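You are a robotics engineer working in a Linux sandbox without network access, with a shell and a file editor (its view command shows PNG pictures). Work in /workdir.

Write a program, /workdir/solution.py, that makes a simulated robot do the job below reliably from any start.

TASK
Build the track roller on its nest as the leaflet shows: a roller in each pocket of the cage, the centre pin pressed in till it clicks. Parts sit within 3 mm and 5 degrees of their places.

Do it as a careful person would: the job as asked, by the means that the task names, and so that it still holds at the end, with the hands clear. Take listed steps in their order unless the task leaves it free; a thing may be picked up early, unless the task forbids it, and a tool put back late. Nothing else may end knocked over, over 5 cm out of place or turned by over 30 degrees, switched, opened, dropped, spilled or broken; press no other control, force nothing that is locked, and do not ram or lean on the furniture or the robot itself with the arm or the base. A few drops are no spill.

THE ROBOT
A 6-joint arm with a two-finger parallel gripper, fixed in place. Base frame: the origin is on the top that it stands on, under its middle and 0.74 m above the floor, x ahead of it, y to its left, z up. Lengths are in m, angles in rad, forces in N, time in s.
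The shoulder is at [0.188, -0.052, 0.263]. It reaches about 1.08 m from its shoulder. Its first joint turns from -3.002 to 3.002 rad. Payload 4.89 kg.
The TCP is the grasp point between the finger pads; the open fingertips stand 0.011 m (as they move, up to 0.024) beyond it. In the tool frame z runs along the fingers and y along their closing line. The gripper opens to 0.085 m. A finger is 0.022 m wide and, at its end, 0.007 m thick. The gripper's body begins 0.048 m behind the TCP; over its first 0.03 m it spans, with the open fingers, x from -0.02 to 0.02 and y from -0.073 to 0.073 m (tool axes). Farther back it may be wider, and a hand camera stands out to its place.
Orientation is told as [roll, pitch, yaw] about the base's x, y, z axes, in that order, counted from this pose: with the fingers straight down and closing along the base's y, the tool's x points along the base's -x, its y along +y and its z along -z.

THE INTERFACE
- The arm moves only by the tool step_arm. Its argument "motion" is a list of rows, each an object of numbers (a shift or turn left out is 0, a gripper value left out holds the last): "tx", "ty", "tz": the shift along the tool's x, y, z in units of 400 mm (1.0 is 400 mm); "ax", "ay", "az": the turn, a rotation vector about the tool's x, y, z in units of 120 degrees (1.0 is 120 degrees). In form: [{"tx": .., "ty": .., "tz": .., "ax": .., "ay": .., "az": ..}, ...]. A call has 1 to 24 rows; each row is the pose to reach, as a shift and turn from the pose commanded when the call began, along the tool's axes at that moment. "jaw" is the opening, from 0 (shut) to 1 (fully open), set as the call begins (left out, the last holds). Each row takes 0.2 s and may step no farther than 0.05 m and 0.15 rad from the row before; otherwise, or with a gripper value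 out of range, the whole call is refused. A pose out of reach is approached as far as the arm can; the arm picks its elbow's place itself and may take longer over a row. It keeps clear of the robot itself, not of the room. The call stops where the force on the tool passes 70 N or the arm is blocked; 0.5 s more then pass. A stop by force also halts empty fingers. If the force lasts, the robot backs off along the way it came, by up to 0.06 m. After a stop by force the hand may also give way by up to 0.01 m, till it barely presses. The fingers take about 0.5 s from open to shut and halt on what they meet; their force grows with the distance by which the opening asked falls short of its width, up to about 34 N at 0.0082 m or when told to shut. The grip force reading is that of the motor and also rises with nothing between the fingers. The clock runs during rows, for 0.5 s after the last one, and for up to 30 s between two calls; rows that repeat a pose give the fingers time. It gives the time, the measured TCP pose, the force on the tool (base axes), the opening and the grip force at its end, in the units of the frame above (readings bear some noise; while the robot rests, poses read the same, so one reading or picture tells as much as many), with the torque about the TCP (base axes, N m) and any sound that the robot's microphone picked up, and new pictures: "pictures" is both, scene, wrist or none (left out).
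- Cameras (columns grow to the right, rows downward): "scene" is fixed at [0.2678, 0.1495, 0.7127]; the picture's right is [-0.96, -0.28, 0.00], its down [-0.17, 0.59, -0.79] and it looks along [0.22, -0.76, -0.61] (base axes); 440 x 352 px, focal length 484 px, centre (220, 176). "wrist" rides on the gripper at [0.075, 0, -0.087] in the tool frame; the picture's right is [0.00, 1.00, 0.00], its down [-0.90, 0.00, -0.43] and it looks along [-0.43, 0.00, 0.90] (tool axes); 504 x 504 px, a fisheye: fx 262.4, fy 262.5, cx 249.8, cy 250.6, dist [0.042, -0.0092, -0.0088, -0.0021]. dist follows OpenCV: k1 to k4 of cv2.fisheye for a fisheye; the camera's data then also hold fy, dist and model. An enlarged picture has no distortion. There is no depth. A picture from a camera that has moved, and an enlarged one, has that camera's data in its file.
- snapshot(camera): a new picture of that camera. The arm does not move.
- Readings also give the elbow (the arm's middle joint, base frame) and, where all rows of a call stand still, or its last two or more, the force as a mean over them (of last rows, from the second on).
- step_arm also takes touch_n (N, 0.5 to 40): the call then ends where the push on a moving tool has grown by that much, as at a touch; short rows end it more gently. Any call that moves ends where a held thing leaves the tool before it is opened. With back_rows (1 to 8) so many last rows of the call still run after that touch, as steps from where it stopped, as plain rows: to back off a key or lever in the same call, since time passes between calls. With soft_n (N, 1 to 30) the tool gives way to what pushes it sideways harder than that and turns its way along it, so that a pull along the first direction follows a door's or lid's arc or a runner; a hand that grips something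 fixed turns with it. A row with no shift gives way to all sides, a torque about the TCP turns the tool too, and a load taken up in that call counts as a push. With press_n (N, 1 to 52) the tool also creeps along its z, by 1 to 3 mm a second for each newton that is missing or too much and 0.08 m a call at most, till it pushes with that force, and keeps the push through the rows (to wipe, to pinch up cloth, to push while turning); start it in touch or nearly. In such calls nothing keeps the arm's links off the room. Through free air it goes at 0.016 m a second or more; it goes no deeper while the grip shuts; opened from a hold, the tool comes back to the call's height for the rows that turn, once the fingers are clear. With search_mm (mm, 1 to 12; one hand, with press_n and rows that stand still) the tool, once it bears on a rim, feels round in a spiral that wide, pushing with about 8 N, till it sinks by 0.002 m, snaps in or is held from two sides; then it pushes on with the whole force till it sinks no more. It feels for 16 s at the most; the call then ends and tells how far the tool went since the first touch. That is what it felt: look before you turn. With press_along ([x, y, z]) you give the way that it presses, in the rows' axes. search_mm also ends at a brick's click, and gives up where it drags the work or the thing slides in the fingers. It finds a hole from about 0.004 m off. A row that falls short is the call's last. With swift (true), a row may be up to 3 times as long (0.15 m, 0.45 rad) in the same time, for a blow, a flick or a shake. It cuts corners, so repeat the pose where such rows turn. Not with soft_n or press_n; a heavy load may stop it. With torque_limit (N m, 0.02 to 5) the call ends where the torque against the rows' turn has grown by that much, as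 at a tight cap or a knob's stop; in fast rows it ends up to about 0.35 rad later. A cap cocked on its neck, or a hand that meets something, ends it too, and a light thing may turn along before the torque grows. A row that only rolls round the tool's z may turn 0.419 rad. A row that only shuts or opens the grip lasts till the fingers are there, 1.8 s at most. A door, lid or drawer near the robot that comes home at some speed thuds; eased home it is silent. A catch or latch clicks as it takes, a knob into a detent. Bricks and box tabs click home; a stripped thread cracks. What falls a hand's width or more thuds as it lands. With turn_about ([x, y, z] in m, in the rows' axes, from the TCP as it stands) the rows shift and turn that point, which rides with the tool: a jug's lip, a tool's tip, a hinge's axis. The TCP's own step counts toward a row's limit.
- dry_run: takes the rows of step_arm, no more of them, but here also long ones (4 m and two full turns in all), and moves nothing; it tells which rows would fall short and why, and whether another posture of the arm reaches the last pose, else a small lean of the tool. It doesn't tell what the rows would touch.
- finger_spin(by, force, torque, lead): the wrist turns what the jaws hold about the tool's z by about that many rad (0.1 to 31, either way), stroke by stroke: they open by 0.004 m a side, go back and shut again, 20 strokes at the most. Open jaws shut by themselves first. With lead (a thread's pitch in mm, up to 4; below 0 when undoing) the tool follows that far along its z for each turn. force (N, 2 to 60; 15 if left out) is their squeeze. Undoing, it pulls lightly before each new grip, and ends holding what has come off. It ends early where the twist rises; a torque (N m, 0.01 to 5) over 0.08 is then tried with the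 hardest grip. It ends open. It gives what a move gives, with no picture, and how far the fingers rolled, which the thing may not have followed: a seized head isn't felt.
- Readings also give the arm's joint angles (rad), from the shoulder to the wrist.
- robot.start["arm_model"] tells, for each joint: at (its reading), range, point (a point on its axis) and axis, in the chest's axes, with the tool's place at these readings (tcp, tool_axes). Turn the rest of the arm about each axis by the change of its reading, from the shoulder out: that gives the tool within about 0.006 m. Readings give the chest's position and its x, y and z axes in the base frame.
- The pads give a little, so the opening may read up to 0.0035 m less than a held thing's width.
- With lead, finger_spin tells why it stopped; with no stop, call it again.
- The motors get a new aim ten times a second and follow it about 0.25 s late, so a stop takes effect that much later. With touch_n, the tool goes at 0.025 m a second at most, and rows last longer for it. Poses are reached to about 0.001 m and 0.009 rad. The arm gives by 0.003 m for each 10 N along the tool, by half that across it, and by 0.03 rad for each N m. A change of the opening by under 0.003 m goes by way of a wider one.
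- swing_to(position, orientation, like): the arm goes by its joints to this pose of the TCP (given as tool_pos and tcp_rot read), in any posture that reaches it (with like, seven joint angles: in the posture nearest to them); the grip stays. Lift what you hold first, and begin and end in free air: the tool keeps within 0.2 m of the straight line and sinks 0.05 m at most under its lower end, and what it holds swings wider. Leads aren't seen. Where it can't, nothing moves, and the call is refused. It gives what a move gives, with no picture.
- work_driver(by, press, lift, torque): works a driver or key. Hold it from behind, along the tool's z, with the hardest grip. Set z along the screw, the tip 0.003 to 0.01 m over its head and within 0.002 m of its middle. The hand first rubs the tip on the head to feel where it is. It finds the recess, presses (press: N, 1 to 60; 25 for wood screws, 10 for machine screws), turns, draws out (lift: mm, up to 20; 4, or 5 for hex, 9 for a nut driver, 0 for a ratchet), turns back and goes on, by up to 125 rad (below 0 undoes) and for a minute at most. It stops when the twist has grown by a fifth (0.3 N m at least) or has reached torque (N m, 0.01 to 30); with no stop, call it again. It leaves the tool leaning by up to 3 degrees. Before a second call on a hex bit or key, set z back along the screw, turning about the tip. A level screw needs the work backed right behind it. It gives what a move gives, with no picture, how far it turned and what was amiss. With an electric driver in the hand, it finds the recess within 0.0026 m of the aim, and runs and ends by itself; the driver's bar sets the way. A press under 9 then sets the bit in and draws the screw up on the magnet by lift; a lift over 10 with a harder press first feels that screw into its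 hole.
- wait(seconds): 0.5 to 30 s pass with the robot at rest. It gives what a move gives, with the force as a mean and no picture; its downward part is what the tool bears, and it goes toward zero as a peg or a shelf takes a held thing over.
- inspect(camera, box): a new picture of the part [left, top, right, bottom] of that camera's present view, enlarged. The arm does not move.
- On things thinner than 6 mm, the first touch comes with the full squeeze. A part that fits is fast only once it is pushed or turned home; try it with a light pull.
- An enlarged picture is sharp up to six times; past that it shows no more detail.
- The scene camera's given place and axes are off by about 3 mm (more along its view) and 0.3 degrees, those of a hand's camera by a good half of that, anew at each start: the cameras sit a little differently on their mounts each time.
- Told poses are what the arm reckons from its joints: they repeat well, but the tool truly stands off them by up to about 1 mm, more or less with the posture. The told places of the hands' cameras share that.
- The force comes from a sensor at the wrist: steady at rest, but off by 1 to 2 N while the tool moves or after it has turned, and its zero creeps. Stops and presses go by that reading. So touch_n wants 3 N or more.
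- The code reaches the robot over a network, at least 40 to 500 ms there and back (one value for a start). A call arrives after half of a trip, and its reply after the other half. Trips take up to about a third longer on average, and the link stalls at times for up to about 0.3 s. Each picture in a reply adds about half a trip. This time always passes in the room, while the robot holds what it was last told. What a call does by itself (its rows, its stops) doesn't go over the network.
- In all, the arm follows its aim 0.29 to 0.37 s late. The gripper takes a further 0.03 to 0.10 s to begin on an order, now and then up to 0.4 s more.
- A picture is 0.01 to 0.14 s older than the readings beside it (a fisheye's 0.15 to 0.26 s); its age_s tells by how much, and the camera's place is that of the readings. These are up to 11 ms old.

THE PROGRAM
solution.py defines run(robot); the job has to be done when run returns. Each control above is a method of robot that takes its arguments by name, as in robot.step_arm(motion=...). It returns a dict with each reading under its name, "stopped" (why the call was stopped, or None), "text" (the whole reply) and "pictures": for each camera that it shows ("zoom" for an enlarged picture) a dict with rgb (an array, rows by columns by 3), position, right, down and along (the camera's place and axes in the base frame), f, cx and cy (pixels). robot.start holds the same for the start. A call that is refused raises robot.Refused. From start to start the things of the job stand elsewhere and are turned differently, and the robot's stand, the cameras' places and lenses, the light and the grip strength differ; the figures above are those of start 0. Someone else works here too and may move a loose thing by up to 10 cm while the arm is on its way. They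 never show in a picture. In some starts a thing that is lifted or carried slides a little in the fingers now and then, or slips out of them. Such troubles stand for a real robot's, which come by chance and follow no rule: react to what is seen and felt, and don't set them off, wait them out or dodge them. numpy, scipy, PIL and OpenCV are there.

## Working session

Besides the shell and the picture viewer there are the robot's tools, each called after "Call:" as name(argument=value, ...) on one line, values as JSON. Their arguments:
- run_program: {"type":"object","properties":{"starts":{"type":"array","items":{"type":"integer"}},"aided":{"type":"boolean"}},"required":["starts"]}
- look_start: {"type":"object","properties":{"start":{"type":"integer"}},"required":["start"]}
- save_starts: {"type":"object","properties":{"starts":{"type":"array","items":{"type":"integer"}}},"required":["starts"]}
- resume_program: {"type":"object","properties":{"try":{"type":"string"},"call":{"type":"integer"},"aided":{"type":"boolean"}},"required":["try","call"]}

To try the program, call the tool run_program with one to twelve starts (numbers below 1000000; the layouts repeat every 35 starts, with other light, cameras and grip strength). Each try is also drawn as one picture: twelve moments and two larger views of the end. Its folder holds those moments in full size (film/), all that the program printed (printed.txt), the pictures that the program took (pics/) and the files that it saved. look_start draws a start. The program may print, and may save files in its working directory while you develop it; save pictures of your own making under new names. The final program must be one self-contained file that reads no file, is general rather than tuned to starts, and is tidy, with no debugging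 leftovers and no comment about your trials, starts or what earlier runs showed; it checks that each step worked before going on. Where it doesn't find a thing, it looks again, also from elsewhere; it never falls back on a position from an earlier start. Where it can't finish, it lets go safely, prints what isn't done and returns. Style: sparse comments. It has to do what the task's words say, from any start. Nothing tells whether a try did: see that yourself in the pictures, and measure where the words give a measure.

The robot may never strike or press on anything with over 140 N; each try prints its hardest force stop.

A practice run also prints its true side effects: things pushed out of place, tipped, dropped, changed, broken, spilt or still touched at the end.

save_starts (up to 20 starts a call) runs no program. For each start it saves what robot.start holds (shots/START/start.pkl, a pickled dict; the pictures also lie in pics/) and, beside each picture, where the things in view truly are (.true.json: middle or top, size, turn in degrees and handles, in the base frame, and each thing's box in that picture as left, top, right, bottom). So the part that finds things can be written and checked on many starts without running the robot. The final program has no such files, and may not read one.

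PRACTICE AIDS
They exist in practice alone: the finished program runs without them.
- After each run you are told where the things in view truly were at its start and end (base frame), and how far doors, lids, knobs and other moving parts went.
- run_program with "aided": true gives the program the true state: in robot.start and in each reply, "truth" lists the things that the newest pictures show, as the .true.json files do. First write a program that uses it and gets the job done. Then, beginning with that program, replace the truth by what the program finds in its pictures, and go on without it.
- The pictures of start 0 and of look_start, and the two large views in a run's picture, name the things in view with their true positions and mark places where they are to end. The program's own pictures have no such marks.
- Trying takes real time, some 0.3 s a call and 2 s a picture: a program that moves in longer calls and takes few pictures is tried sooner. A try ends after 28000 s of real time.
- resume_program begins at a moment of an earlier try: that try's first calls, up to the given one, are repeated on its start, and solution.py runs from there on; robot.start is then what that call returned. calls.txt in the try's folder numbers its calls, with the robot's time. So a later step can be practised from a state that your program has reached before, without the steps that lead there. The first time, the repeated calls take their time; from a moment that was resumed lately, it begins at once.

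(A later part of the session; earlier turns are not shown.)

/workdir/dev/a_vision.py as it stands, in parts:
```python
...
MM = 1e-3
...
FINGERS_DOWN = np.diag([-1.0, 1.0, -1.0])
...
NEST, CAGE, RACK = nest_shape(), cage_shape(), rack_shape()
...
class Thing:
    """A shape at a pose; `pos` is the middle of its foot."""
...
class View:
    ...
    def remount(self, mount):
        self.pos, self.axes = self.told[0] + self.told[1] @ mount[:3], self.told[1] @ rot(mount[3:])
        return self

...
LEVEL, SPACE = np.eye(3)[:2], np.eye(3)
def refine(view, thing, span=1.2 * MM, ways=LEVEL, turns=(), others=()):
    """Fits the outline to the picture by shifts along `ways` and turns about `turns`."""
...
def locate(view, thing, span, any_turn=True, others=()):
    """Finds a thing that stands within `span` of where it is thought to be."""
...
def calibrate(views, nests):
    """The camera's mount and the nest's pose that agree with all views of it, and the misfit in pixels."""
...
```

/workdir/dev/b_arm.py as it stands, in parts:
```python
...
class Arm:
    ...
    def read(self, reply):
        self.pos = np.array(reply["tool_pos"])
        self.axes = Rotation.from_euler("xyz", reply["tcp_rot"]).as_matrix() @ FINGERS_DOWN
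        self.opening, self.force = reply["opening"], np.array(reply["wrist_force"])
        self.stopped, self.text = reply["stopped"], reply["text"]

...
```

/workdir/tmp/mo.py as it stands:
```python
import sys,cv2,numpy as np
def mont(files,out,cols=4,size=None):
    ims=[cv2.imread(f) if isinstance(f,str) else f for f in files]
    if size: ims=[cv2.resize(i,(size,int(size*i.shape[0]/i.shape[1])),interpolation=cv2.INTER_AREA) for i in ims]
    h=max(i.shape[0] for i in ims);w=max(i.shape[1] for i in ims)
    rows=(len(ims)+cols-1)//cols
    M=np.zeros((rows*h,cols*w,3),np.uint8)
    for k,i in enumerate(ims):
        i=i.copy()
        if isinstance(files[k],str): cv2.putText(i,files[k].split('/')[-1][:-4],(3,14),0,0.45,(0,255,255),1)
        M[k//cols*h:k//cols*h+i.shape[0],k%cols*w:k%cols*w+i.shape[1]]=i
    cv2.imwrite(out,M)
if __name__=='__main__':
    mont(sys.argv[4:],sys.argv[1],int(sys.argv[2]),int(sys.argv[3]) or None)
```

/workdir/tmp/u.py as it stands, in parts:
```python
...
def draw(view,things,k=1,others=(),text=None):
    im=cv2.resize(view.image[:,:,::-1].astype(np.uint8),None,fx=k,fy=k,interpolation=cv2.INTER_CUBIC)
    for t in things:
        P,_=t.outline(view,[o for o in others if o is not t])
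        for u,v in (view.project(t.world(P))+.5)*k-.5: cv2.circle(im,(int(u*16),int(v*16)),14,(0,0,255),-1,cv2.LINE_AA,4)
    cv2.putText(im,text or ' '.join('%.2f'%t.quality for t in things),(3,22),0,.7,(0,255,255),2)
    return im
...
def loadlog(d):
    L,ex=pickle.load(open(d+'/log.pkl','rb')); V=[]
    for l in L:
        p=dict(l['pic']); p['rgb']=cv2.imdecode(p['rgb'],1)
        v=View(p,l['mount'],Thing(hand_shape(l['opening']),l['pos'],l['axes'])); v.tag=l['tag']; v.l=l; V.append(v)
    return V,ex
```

Call:
run_program(starts=[0,24,5], aided=true)

```text
start 0: the program ran to its end; ended at 302 s after 136 calls; force stops 0; side effects: tr cage is still touched; picture: runs/009_start0/film.png
truly, at the start (base frame, m): stepped side plate middle [0.403, -0.756, 0.005], turned -64.0 degrees; roller cage middle [0.335, -0.403, 0.005], turned 64.0 degrees; inner ring middle [0.646, -0.594, 0.01], turned 57.0 degrees; outer ring middle [0.468, -0.56, 0.011], turned 67.0 degrees; flat side plate middle [0.242, -0.465, 0.004], turned -33.0 degrees; bearing roller middle [0.404, -0.581, 0.009], turned -65.0 degrees; bearing roller middle [0.556, -0.687, 0.009], turned 177.0 degrees; bearing roller middle [0.552, -0.597, 0.009], turned -97.0 degrees; bearing roller middle [0.375, -0.694, 0.009], turned 166.0 degrees; bearing roller middle [0.307, -0.569, 0.009], turned -20.0 degrees; centre pin middle [0.332, -0.664, 0.022], turned 113.0 degrees; leaflet middle [0.208, -0.801, 0.133], turned 136.0 degrees
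truly, at the end (base frame, m): stepped side plate middle [0.465, -0.666, 0.029], turned -124.0 degrees; roller cage middle [0.466, -0.666, 0.037], turned 46.0 degrees; inner ring middle [0.646, -0.594, 0.01], turned 57.0 degrees; outer ring middle [0.468, -0.56, 0.011], turned 67.0 degrees; bearing roller middle [0.404, -0.581, 0.009], turned -65.0 degrees; bearing roller middle [0.575, -0.676, 0.009], turned 178.0 degrees; bearing roller middle [0.469, -0.782, 0.009], turned 142.0 degrees; bearing roller middle [0.522, -0.75, 0.009], turned 172.0 degrees; bearing roller middle [0.552, -0.597, 0.009], turned -97.0 degrees; bearing roller middle [0.363, -0.698, 0.009], turned 167.0 degrees; bearing roller middle [0.597, -0.634, 0.009], turned -52.0 degrees; bearing roller middle [0.307, -0.569, 0.009], turned -20.0 degrees; centre pin middle [0.332, -0.664, 0.022], turned 113.0 degrees; leaflet middle [0.208, -0.801, 0.133], turned 136.0 degrees; belt pulley middle [0.745, -0.981, 0.007], turned 135.0 degrees; spacer sleeve middle [0.798, -0.943, 0.006], turned 135.0 degrees
FAIL GiveUp('stuck')
441 302.0

start 24: the program ran to its end; ended at 157 s after 85 calls; force stops 0; side effects: none; picture: runs/009_start24/film.png
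truly, at the start (base frame, m): stepped side plate middle [0.889, 0.028, 0.005], turned 115.0 degrees; roller cage middle [0.714, -0.025, 0.005], turned 90.0 degrees; inner ring middle [0.81, 0.059, 0.01], turned -153.0 degrees; outer ring middle [0.848, 0.131, 0.011], turned -4.0 degrees; flat side plate middle [0.975, 0.093, 0.004], turned -88.0 degrees; bearing roller middle [0.664, -0.026, 0.009], turned 56.0 degrees; bearing roller middle [0.796, -0.051, 0.009], turned -77.0 degrees; bearing roller middle [0.742, 0.224, 0.009], turned 125.0 degrees; bearing roller middle [0.47, -0.041, 0.009], turned 9.0 degrees; bearing roller middle [0.602, 0.146, 0.009], turned -121.0 degrees; bearing roller middle [0.583, 0.232, 0.009], turned 29.0 degrees; bearing roller middle [0.754, 0.051, 0.009], turned 4.0 degrees; bearing roller middle [0.801, 0.264, 0.009], turned -40.0 degrees; centre pin middle [0.696, 0.082, 0.022], turned -11.0 degrees; spacer sleeve middle [0.269, 0.102, 0.006], turned 0.0 degrees; belt pulley middle [0.28, 0.167, 0.007], turned 0.0 degrees
truly, at the end (base frame, m): stepped side plate middle [0.835, 0.013, 0.005], turned 115.0 degrees; roller cage middle [0.714, -0.025, 0.005], turned 90.0 degrees; inner ring middle [0.81, 0.059, 0.01], turned -153.0 degrees; outer ring middle [0.848, 0.131, 0.011], turned -4.0 degrees; flat side plate middle [0.929, 0.102, 0.004], turned -98.0 degrees; bearing roller middle [0.664, -0.026, 0.009], turned 56.0 degrees; bearing roller middle [0.796, -0.051, 0.009], turned -77.0 degrees; bearing roller middle [0.735, 0.237, 0.009], turned 125.0 degrees; bearing roller middle [0.47, -0.041, 0.009], turned 9.0 degrees; bearing roller middle [0.601, 0.147, 0.009], turned -122.0 degrees; bearing roller middle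 [0.583, 0.232, 0.009], turned 29.0 degrees; bearing roller middle [0.754, 0.051, 0.009], turned 4.0 degrees; bearing roller middle [0.801, 0.264, 0.009], turned -40.0 degrees; centre pin middle [0.696, 0.082, 0.022], turned -11.0 degrees; leaflet middle [0.751, 0.404, 0.133], turned -4.0 degrees
FAIL Mishap('the grip missed')
203 156.9

start 5: the program ran to its end; ended at 166 s after 100 calls; force stops 0; side effects: tr roller is still touched; picture: runs/009_start5/film.png
truly, at the start (base frame, m): stepped side plate middle [0.908, -0.069, 0.005], turned 3.0 degrees; roller cage middle [0.955, 0.085, 0.005], turned 150.0 degrees; inner ring middle [0.806, 0.179, 0.01], turned 174.0 degrees; outer ring middle [0.778, -0.024, 0.011], turned -28.0 degrees; flat side plate middle [0.88, 0.188, 0.004], turned -48.0 degrees; bearing roller middle [0.726, -0.113, 0.009], turned -123.0 degrees; bearing roller middle [0.705, -0.042, 0.009], turned -10.0 degrees; bearing roller middle [0.464, 0.036, 0.009], turned 116.0 degrees; bearing roller middle [0.884, 0.116, 0.009], turned -130.0 degrees; bearing roller middle [0.663, -0.021, 0.009], turned -122.0 degrees; bearing roller middle [0.676, 0.012, 0.009], turned 162.0 degrees; bearing roller middle [0.761, 0.19, 0.009], turned -88.0 degrees; bearing roller middle [0.842, 0.099, 0.009], turned -145.0 degrees; centre pin middle [0.655, -0.095, 0.022], turned -61.0 degrees
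truly, at the end (base frame, m): stepped side plate middle [0.75, 0.092, 0.029], turned 63.0 degrees; roller cage middle [0.75, 0.092, 0.037], turned -133.0 degrees; inner ring middle [0.806, 0.179, 0.01], turned 174.0 degrees; outer ring middle [0.778, -0.024, 0.011], turned -28.0 degrees; flat side plate middle [0.88, 0.188, 0.004], turned -48.0 degrees; bearing roller middle [0.726, -0.113, 0.009], turned -123.0 degrees; bearing roller middle [0.705, -0.042, 0.009], turned -10.0 degrees; bearing roller middle [0.884, 0.116, 0.009], turned -130.0 degrees; bearing roller middle [0.663, -0.021, 0.009], turned -122.0 degrees; bearing roller middle [0.676, 0.012, 0.009], turned 162.0 degrees; bearing roller middle [0.765, 0.107, 0.051], turned -74.0 degrees; bearing roller middle [0.769, 0.093, 0.044], turned 165.0 degrees; centre pin middle [0.655, -0.095, 0.022], turned -61.0 degrees; leaflet middle [0.72, 0.355, 0.133], turned 2.0 degrees; belt pulley middle [0.33, 0.117, 0.007], turned 0.0 degrees
FAIL GiveUp('stuck')
250 165.6
```

```bash
cd /workdir && for s in 0 24 5; do echo == $s; grep -v '^ \|^$' runs/009_start$s/notes.txt | cut -c1-260; done
```

```text
== 0
33 p6 calibration [0.610 -0.160 4.270 -3.010 -2.050 -0.990] [0.467 -0.667 0.000] 0.5196 [0.74, 0.77, 0.71, 0.78, 0.78]
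42 p6 STOP stopped in row 16: the force on the tool changed by as much as was asked; the commanded pose now lies on the row's line, as far along as the tool got [0.467 -0.666 0.051] 0.0000
42 p6 rise -0.0003
71 p12 [('roller cage', 0.83), ('rack', 0.94), ('stepped side plate', 0.81), ('flat side plate', 0.81), ('outer ring', 0.71), ('centre pin', 0.83), ('inner ring', 0.75), ('block', 0.89), ('roller', 0.85), ('roller', 0.83), ('roller', 0.82), ('roller', 0.81), (
75 p13 lean 0.2500
81 p13 at grasp [-0.906 0.332 -0.084]
83 p14 took roller 0.0100 [-0.299 -1.239 -0.076] 0.5617 [-9.435 -1.461 32.255]
93 p14 STOP stopped in row 10: the force on the tool changed by as much as was asked; the commanded pose now lies on the row's line, as far along as the tool got [0.469 -0.783 0.033] 0.0100
93 p14 put down stopped in row 10: the force on the tool changed by as much as was asked; the commanded pose now lies on the row's line, as far along as the tool got [-0.003 0.276 0.097]
100 p15 lean 0.5300
106 p15 at grasp [-0.879 -0.604 -0.249]
108 p16 took roller 0.0100 [0.032 -2.037 0.019] 0.6706 [-11.279 -1.324 31.624]
118 p16 STOP stopped in row 10: the force on the tool changed by as much as was asked; the commanded pose now lies on the row's line, as far along as the tool got [0.524 -0.745 0.033] 0.0100
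118 p16 put down stopped in row 10: the force on the tool changed by as much as was asked; the commanded pose now lies on the row's line, as far along as the tool got [0.058 0.774 -0.200]
124 p17 lean 0.4600
130 p17 at grasp [-0.188 0.057 -0.155]
132 p18 took roller 0.0100 [-0.209 -1.514 -0.104] 0.5843 [-11.540 -1.507 31.758]
142 p18 STOP stopped in row 8: the force on the tool changed by as much as was asked; the commanded pose now lies on the row's line, as far along as the tool got [0.598 -0.631 0.034] 0.0096
142 p18 put down stopped in row 8: the force on the tool changed by as much as was asked; the commanded pose now lies on the row's line, as far along as the tool got [0.099 0.123 0.997]
149 p19 not there roller [0.692 -0.773 -0.000]
159 p21 lean 0.2500
167 p21 at grasp [-0.058 -0.122 -0.074]
169 p22 took roller 0.0100 [0.359 -1.213 0.092] 0.6350 [-9.630 -1.196 32.506]
178 p22 STOP stopped in row 7: the force on the tool changed by as much as was asked; the commanded pose now lies on the row's line, as far along as the tool got [0.575 -0.678 0.034] 0.0100
178 p22 put down stopped in row 7: the force on the tool changed by as much as was asked; the commanded pose now lies on the row's line, as far along as the tool got [-0.590 0.649 0.103]
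184 p23 not there roller [0.670 -0.750 -0.000]
193 p25 lean 0.2500
199 p25 at grasp [0.094 0.640 0.481]
201 p26 took roller 0.0100 [0.303 -0.312 0.077] 0.6603 [-9.648 -0.817 31.689]
210 p26 STOP stopped in row 9: the force on the tool changed by as much as was asked; the commanded pose now lies on the row's line, as far along as the tool got [0.363 -0.697 0.033] 0.0100
210 p26 put down stopped in row 9: the force on the tool changed by as much as was asked; the commanded pose now lies on the row's line, as far along as the tool got [-0.078 0.639 0.197]
223 p27 at grasp [0.607 0.305 0.369]
225 p28 took stepped side plate 0.0559 [0.000 0.102 -0.071] 0.7012 [-0.564 -0.140 21.212]
230 p29 grip [0.328 1.753 -0.004] [0.008 -0.000 0.000] 0.6882
230 p29 SLID
242 p29 settle 4 [0.179 -0.205 0.000] [0.350 -0.589 0.000]
245 p29 STOP stopped in row 8: the force on the tool changed by as much as was asked; the commanded pose now lies on the row's line, as far along as the tool got [0.467 -0.667 0.047] 0.0559
245 p29 insert True [-0.668 -0.627 -2.074] [-0.500 -1.600 0.700]
249 p29 settle 1 [-0.136 0.053 0.000] [0.123 -0.498 0.000]
252 p29 insert False [-0.568 -1.421 0.127] [-1.200 -2.800 -1.600]
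260 p31 confirm stepped side plate [0.378 0.090 0.000] 0.7673 [0.469 0.255 0.000] 0.8347 0.0000
270 p32 at grasp [0.721 0.046 0.092]
271 p33 took roller cage 0.0468 [-0.000 0.909 0.269] 0.7027 [-0.870 0.666 24.153]
276 p34 grip [2.179 0.380 0.001] [0.004 -0.000 -0.000] 0.3613
276 p34 SLID
282 p34 settle 1 [-0.168 -0.006 0.000] [0.635 -0.074 0.000]
284 p34 STOP stopped in row 7: the force on the tool changed by as much as was asked; the commanded pose now lies on the row's line, as far along as the tool got [0.466 -0.666 0.060] 0.0464
284 p34 insert True [0.113 -0.050 -4.531] [0.103 -0.499 -0.900]
293 p34 settle 3 [-0.034 -0.235 0.000] [0.666 -0.102 0.000]
295 p34 STOP stopped in row 6: the force on the tool changed by as much as was asked; the commanded pose now lies on the row's line, as far along as the tool got [0.466 -0.666 0.061] 0.0464
295 p34 insert True [0.060 -0.181 -4.731] [-0.145 -0.170 -0.600]
300 p34 settle 1 [0.110 -0.116 0.000] [0.531 -0.166 0.000]
302 p34 STOP stopped in row 6: the force on the tool changed by as much as was asked; the commanded pose now lies on the row's line, as far along as the tool got [0.466 -0.666 0.060] 0.0464
302 p34 insert True [0.152 -0.190 -4.630] [0.262 -0.106 -0.900]
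302 p34 Traceback (most recent call last):
<run_path>.GiveUp: stuck
== 24
26 p6 calibration [-1.100 0.260 1.040 -3.080 -1.380 1.280] [0.700 0.143 0.000] 0.4969 [0.81, 0.82, 0.82, 0.83, 0.82]
33 p6 STOP stopped in row 16: the force on the tool changed by as much as was asked; the commanded pose now lies on the row's line, as far along as the tool got [0.701 0.143 0.051] 0.0000
33 p6 rise -0.0001
57 p12 [('roller cage', 0.87), ('rack', 0.96), ('stepped side plate', 0.79), ('outer ring', 0.78), ('flat side plate', 0.78), ('centre pin', 0.85), ('inner ring', 0.77), ('block', 0.9), ('roller', 0.83), ('roller', 0.81), ('roller', 0.77), ('roller', 0.78), ('
62 p13 lean 0.2500
67 p13 at grasp [-0.246 0.073 -0.175]
68 p14 took flat side plate 0.0564 [-0.038 -0.862 -0.010] 0.6566 [-8.540 -0.941 22.257]
77 p14 STOP stopped in row 11: the force on the tool changed by as much as was asked; the commanded pose now lies on the row's line, as far along as the tool got [0.930 0.100 0.024] 0.0564
77 p14 put down stopped in row 11: the force on the tool changed by as much as was asked; the commanded pose now lies on the row's line, as far along as the tool got [-0.487 -0.372 -0.100]
85 p15 not there roller [0.467 0.059 -0.000]
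91 p17 lean 0.2500
97 p17 at grasp [0.341 -0.816 0.544]
98 p18 took roller 0.0099 [0.245 0.135 0.062] 0.6438 [-10.070 0.947 31.676]
106 p18 STOP stopped in row 10: the force on the tool changed by as much as was asked; the commanded pose now lies on the row's line, as far along as the tool got [0.734 0.236 0.033] 0.0099
106 p18 put down stopped in row 10: the force on the tool changed by as much as was asked; the commanded pose now lies on the row's line, as far along as the tool got [0.098 -0.471 0.100]
112 p19 not there roller [0.498 0.059 -0.000]
118 p21 lean 0.2500
124 p21 at grasp [-0.343 -0.624 0.266]
125 p22 took roller 0.0099 [-0.116 0.214 -0.030] 0.7246 [-9.860 0.898 31.723]
132 p22 STOP stopped in row 7: the force on the tool changed by as much as was asked; the commanded pose now lies on the row's line, as far along as the tool got [0.600 0.146 0.033] 0.0099
132 p22 put down stopped in row 7: the force on the tool changed by as much as was asked; the commanded pose now lies on the row's line, as far along as the tool got [0.621 -0.450 0.003]
145 p23 at grasp [-0.598 -0.098 0.069]
147 p24 took stepped side plate 0.0000 [0.000 1.030 -0.228] 0.1216 [0.643 1.229 23.752]
151 p24 Traceback (most recent call last):
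<run_path>.Mishap: the grip missed
== 5
25 p6 calibration [1.110 -1.490 2.320 4.990 1.820 -1.350] [0.750 0.093 0.000] 0.5951 [0.76, 0.75, 0.76, 0.76, 0.72]
33 p6 STOP stopped in row 16: the force on the tool changed by as much as was asked; the commanded pose now lies on the row's line, as far along as the tool got [0.750 0.093 0.051] 0.0000
33 p6 rise -0.0001
56 p12 [('roller cage', 0.79), ('stepped side plate', 0.77), ('rack', 0.86), ('outer ring', 0.69), ('centre pin', 0.79), ('flat side plate', 0.68), ('inner ring', 0.73), ('roller', 0.82), ('roller', 0.8), ('roller', 0.78), ('roller', 0.63), ('block', 0.74), ('
66 p13 at grasp [-0.180 -0.202 0.369]
68 p14 took stepped side plate 0.0567 [0.000 -0.014 0.517] 0.6886 [-0.081 0.045 21.698]
72 p15 grip [-1.073 0.946 -0.001] [0.007 -0.000 0.000] 0.6652
72 p15 SLID
78 p15 settle 2 [0.066 -0.140 0.000] [-0.072 -0.304 0.000]
80 p15 STOP stopped in row 8: the force on the tool changed by as much as was asked; the commanded pose now lies on the row's line, as far along as the tool got [0.749 0.092 0.046] 0.0567
80 p15 insert True [0.234 -0.940 -0.483] [0.700 0.500 1.800]
85 p17 confirm stepped side plate [-0.118 0.279 0.000] 0.6485 [-0.113 0.233 0.000] 0.7551 0.0000
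93 p18 at grasp [0.099 -0.051 -0.108]
94 p19 took roller cage 0.0464 [0.000 -0.591 0.214] 0.6956 [-0.139 -0.428 24.096]
98 p20 grip [-0.508 1.265 0.002] [0.001 0.000 -0.000] 0.6968
98 p20 SLID
106 p20 settle 3 [-0.019 -0.092 0.000] [0.049 -0.140 0.000]
108 p20 insert False [-0.117 -0.592 0.215] [1.140 -2.207 -2.000]
113 p22 confirm roller cage [0.306 0.864 0.000] 0.6782 [0.262 0.412 0.000] 0.6819 -0.0042
120 p23 at grasp [0.592 -0.193 -0.481]
122 p24 took roller 0.0100 [-0.000 0.535 0.362] 0.6650 [-4.796 0.637 34.225]
125 p25 grip [-0.235 -1.069 0.002] [-0.011 0.000 0.000] 0.6000
125 p25 SLID
127 p25 settle 0 [0.087 0.013 0.000] [0.000 0.000 0.000]
130 p25 insert False [-0.088 -0.212 0.440] [0.400 -0.300 -2.900]
135 p27 confirm roller [-1.275 0.421 0.000] 0.7157 [-1.615 0.779 0.000] 0.6692 0.0000
142 p28 at grasp [-0.446 0.057 -0.181]
144 p29 took roller 0.0100 [0.000 -0.057 -0.774] 0.7497 [-3.670 0.117 32.700]
146 p30 grip [0.320 0.472 -0.002] [-0.007 0.000 0.000] 0.7196
146 p30 SLID
150 p30 settle 1 [-0.123 -0.068 0.000] [0.471 0.061 0.000]
152 p30 STOP stopped in row 8: the force on the tool changed by as much as was asked; the commanded pose now lies on the row's line, as far along as the tool got [0.762 0.111 0.076] 0.0100
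152 p30 insert True [-0.244 0.431 -8.481] [0.142 0.424 0.500]
156 p30 settle 1 [-0.023 -0.068 0.000] [0.561 0.151 0.000]
158 p30 STOP stopped in row 6: the force on the tool changed by as much as was asked; the commanded pose now lies on the row's line, as far along as the tool got [0.762 0.111 0.075] 0.0100
158 p30 insert True [0.181 0.431 -8.281] [0.637 0.353 -1.400]
164 p30 settle 2 [-0.223 -0.068 0.000] [0.542 0.055 0.000]
166 p30 STOP stopped in row 7: the force on the tool changed by as much as was asked; the commanded pose now lies on the row's line, as far along as the tool got [0.761 0.110 0.075] 0.0100
166 p30 insert True [-0.173 -0.064 -8.281] [1.273 0.282 -0.600]
166 p30 Traceback (most recent call last):
<run_path>.GiveUp: stuck
```

```bash
cd /workdir && cat > tmp/t8.py <<'EOF'
exec(open('tmp/u.py').read())
for s in (0,5):
    V,ex=loadlog(f'runs/009_start{s}')
    for i,v in enumerate(V):
        if i>12 or i<6: print(i,v.tag[:22],((v.told[0]-v.l['pos'])@v.l['axes']*1e3).round(1), (Rotation.from_matrix(v.l['axes'].T@v.told[1]@(V[0].l['axes'].T@V[0].told[1]).T).as_rotvec()*1e3).round(1))
V,ex=loadlog(f'runs/009_start0');W,_=loadlog(f'runs/009_start5')
mont([draw(v,[],text=v.tag[:10]) for v in [V[i] for i in (28,29,33,34)]+[W[i] for i in (14,15,24,25,26,27,29,30)]],'tmp/a.png',4,440)
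EOF
python3 tmp/t8.py
```

```text
0 find_nest/build/run [ 73.8   1.1 -87.7] [0. 0. 0.]
1 find_leaflet/build/run [ 73.8   1.1 -87.7] [0. 0. 0.]
2 measure_nest/build/run [ 74.1   1.4 -87.7] [ 1.  -1.   0.8]
3 measure_nest/build/run [ 76.4   0.3 -88.1] [-2.   3.7 -0.1]
4 measure_nest/build/run [ 74.8   1.5 -87.9] [-0.2 -0.3 -0.2]
5 measure_nest/build/run [ 73.6   0.3 -88. ] [1.4 0.2 1.6]
13 view_from_above/look_a [ 75.5  -1.5 -87.8] [ 0.1  3.6 -1.3]
14 take/bring_closer/buil [ 75.2  -1.4 -87.8] [-0.2  3.   1.1]
15 view_from_above/look_a [ 75.5  -1.5 -87.4] [-0.3  3.1  1.1]
16 take/bring_closer/buil [ 76.1  -1.1 -87.1] [0.1 3.  0.6]
17 view_from_above/look_a [ 75.7  -1.5 -87.6] [ 0.6  3.2 -0.7]
18 take/bring_closer/buil [ 75.9  -1.4 -87.6] [ 0.7  3.3 -0.3]
19 view_from_above/look_a [ 76.   -1.1 -87.7] [-0.2  3.9  0.1]
20 view_from_above/look_a [ 76.1  -1.2 -87.2] [0.  4.3 0.1]
21 view_from_above/look_a [ 73.5  -0.3 -87.9] [0.9 1.2 0.4]
22 take/bring_closer/buil [ 76.1  -1.2 -87.5] [-0.5  3.   0.9]
23 view_from_above/look_a [ 76.1  -1.3 -87.7] [-0.1  3.9  0. ]
24 view_from_above/look_a [ 76.4  -1.2 -87. ] [-1.5  2.5 -0.1]
25 view_from_above/look_a [ 73.6  -0.8 -87.7] [ 2.1  1.4 -0.6]
26 take/bring_closer/buil [ 74.   -0.8 -88. ] [ 1.   0.8 -0.4]
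27 view_from_above/look_a [ 73.6  -0.7 -87.4] [ 1.1 -0.2  0.3]
28 take/fetch/stack [ 73.6  -0.1 -87.6] [ 1.3 -0.1 -1.1]
29 check_grip/insert/stac [ 74.1   1.4 -88. ] [-0.9 -0.  -0.4]
30 confirm/stack/build [ 73.9   1.2 -87.7] [-0.7  1.   0.2]
31 view_from_above/confir [ 74.9   1.7 -87.5] [-0.1 -0.4 -1.7]
32 view_from_above/look_a [ 73.5   0.7 -87.8] [-0.3  0.2 -0.1]
33 take/fetch/stack [ 73.6   0.6 -87.6] [ 0.2  0.8 -0.5]
34 check_grip/insert/stac [ 74.1   1.1 -87.9] [-0.8 -0.2  0.3]
0 find_nest/build/run [ 75.4   1.  -87.4] [0. 0. 0.]
1 find_leaflet/build/run [ 75.4   1.  -87.3] [-0.   0.1 -0. ]
2 measure_nest/build/run [ 75.9   0.8 -87.3] [ 0.1 -0.5  0.5]
3 measure_nest/build/run [ 75.3  -1.1 -87.5] [-0.4  2.2  0.1]
4 measure_nest/build/run [ 76.1   0.4 -87.8] [-0.8  0.5  1.5]
5 measure_nest/build/run [ 74.9   1.3 -87.3] [ 0.5 -0.7  0.4]
13 view_from_above/look_a [ 76.2   0.4 -87.6] [-1.3 -0.5 -0.4]
14 take/fetch/stack [ 76.4   0.  -87.4] [-0.1 -0.3  0.1]
15 check_grip/insert/stac [ 75.6   1.  -87.8] [0.6 0.3 0.4]
16 confirm/stack/build [ 75.6   0.9 -87.1] [0.4 0.9 0.4]
17 view_from_above/confir [ 76.3   1.  -87.6] [-0.7 -0.6 -0.1]
18 view_from_above/look_a [ 76.4  -0.1 -87.8] [-0.1  1.5  0.1]
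19 take/fetch/stack [ 76.   -0.6 -87.5] [-1.1  1.5 -0.7]
20 check_grip/insert/stac [ 75.8   1.  -87.7] [0.4 1.  1.3]
21 confirm/stack/build [ 75.9   0.9 -87.5] [-0.8 -0.1 -0.4]
22 view_from_above/confir [ 76.1   0.7 -87.9] [-0.6  0.9  0.6]
23 view_from_above/look_a [ 75.9   0.6 -87.8] [-0.8  0.9  0.1]
24 take/fetch/build [ 76.1   0.3 -87.5] [-0.4 -0.5 -0.8]
25 check_grip/insert/buil [ 75.9  -0.8 -87.7] [-1.8  0.   0.6]
26 confirm/build/run [ 75.7  -0.3 -87.4] [-0.4  0.9  0.1]
27 view_from_above/confir [ 76.1  -0.5 -87.8] [-0.2  1.4  0.4]
28 view_from_above/look_a [ 76.4  -0.2 -87.4] [-1.9  0.7 -0.7]
29 take/fetch/build [ 76.1  -0.2 -87.8] [-2.1  0.4 -0.6]
30 check_grip/insert/buil [ 76.    0.5 -87.6] [-0.2  1.7  0.7]
```

```bash
cd /workdir && cat > tmp/t8.py <<'EOF'
exec(open('tmp/u.py').read())
for s in (0,5,24):
    V,ex=loadlog(f'runs/009_start{s}')
    A=np.vstack([np.c_[v.l['axes'],np.eye(3)] for v in V]); b=np.concatenate([v.told[0]-v.l['pos'] for v in V])
    x=np.linalg.lstsq(A,b,rcond=None)[0]; print(s,(x*1e3).round(2),((A@x-b)*1e3).reshape(-1,3).std(0).round(2))
    C=V[0].l['axes'].T@V[0].told[1]
    b=np.concatenate([Rotation.from_matrix(v.told[1]@(v.l['axes']@C).T).as_rotvec() for v in V])
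    x=np.linalg.lstsq(A,b,rcond=None)[0]; print(s,(x*1e3).round(2),((A@x-b)*1e3).reshape(-1,3).std(0).round(2)); print(C.round(4).tolist())
print(V[3].l['pos'],Rotation.from_matrix(V[3].l['axes']@FINGERS_DOWN).as_euler('xyz'),V[3].picture['position'],V[3].picture['right'])
EOF
python3 tmp/t8.py
```

```text
0 [ 75.06   0.05 -87.29   1.4   -0.72   0.47] [0.16 0.2  0.17]
0 [-0.23  1.71 -0.11 -1.76 -0.53 -0.13] [0.61 0.69 0.73]
[[-0.0004, -0.9019, -0.4319], [1.0, -0.0003, -0.0003], [0.0001, -0.4319, 0.9019]]
5 [ 75.1   -0.   -87.51  -0.52   1.     0.1 ] [0.19 0.14 0.21]
5 [-0.09  1.03  1.01 -0.02 -0.92  0.84] [0.5  0.69 0.56]
[[0.0, -0.9022, -0.4314], [1.0, 0.0001, -0.0001], [0.0001, -0.4314, 0.9022]]
24 [ 75.13   0.01 -87.94   0.19   1.54  -0.21] [0.13 0.16 0.17]
24 [-0.46 -0.17 -0.31 -0.81  0.75 -0.45] [0.47 0.63 0.72]
[[0.0001, -0.9027, -0.4303], [1.0, 0.0002, -0.0002], [0.0003, -0.4303, 0.9027]]
[0.6921 0.1356 0.0848] [-0.002 -0.002 -2.175] [0.735  0.1992 0.1723] [ 0.8236 -0.5671 -0.0017]
```

View /workdir/tmp/a.png

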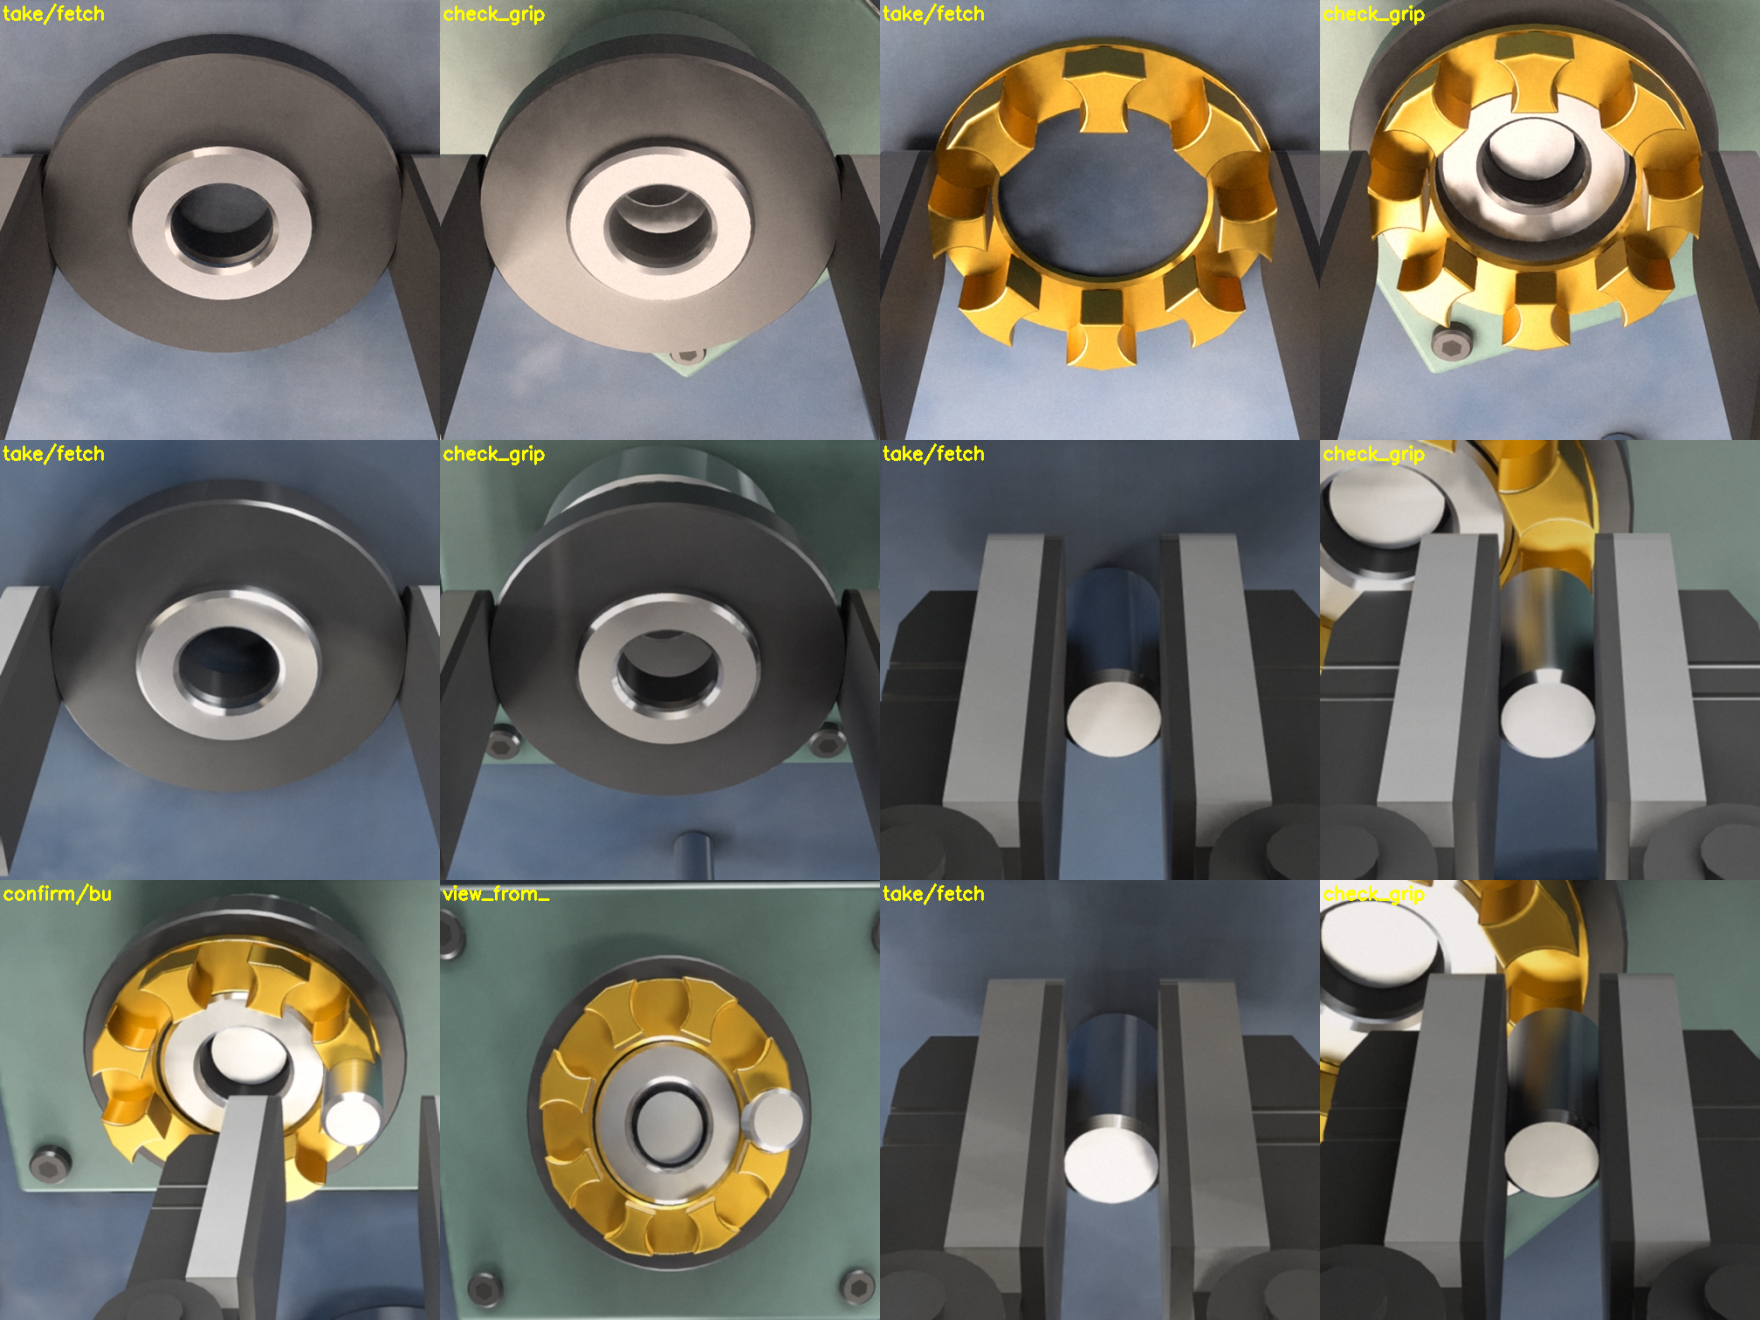

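```bash
cd /workdir && cat > tmp/t8.py <<'EOF'
exec(open('tmp/u.py').read())
for d in sorted(glob.glob('runs/00[89]_start*')):
    V,ex=loadlog(d); vs=[v for v in V if v.tag.startswith('measure_nest')]; nest=Thing(NEST,*ex['nest'])
    C=V[0].l['axes'].T@V[0].told[1]; c=(V[0].told[0]-V[0].l['pos'])@V[0].l['axes']
    for mode in (0,1):
        for v in vs:
            if mode: v.told=v.l['pos']+v.l['axes']@c,v.l['axes']@C
            v.remount(np.zeros(6))
        ns=[refine(v,locate(v,nest,.01,False),3*MM,SPACE) for v in vs]
        m,n,e=calibrate(vs,ns)
        r=np.array([refine(v,n,.5*MM,SPACE).pos-n.pos for v in vs])*1e3
        v=vs[1]; print(d[5:],mode,round(e,2),r.std(0).round(2),((v.pos-v.l['pos'])@v.l['axes']*1e3).round(1))
EOF
python3 tmp/t8.py
```

```text
008_start0 0 0.5 [0.03 0.04 0.2 ] [ 74.8   0.9 -84. ]
008_start0 1 0.56 [0.09 0.09 0.05] [ 73.2   0.1 -84.1]
008_start16 0 0.55 [0.07 0.08 0.14] [ 74.1  -0.9 -85. ]
008_start16 1 0.51 [0.04 0.04 0.21] [ 73.9   0.2 -84.6]
008_start24 0 0.55 [0.12 0.07 0.23] [ 75.4  -2.5 -87.2]
008_start24 1 0.53 [0.07 0.09 0.22] [ 74.4  -1.2 -87.1]
008_start25 0 0.43 [0.05 0.07 0.19] [ 73.5   1.2 -84.5]
008_start25 1 0.42 [0.06 0.05 0.29] [ 72.6   1.  -84.6]
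008_start30 0 0.5 [0.11 0.09 0.09] [ 74.5  -0.7 -88.2]
008_start30 1 0.52 [0.05 0.11 0.15] [ 74.8  -0.3 -88.2]
008_start5 0 0.64 [0.13 0.15 0.1 ] [ 74.9   0.3 -85.2]
008_start5 1 0.59 [0.11 0.1  0.14] [ 74.8   1.6 -85.2]
009_start0 0 0.52 [0.04 0.05 0.21] [ 74.7   1.  -84.1]
009_start0 1 0.58 [0.11 0.09 0.03] [ 73.4   0.4 -83.9]
009_start24 0 0.49 [0.07 0.07 0.1 ] [ 75.9  -2.1 -86.8]
009_start24 1 0.51 [0.1  0.06 0.07] [ 74.1  -1.3 -87.1]
009_start5 0 0.59 [0.12 0.1  0.12] [ 75.6   0.  -84.8]
009_start5 1 0.59 [0.1  0.12 0.07] [ 75.2   1.7 -84.9]
```

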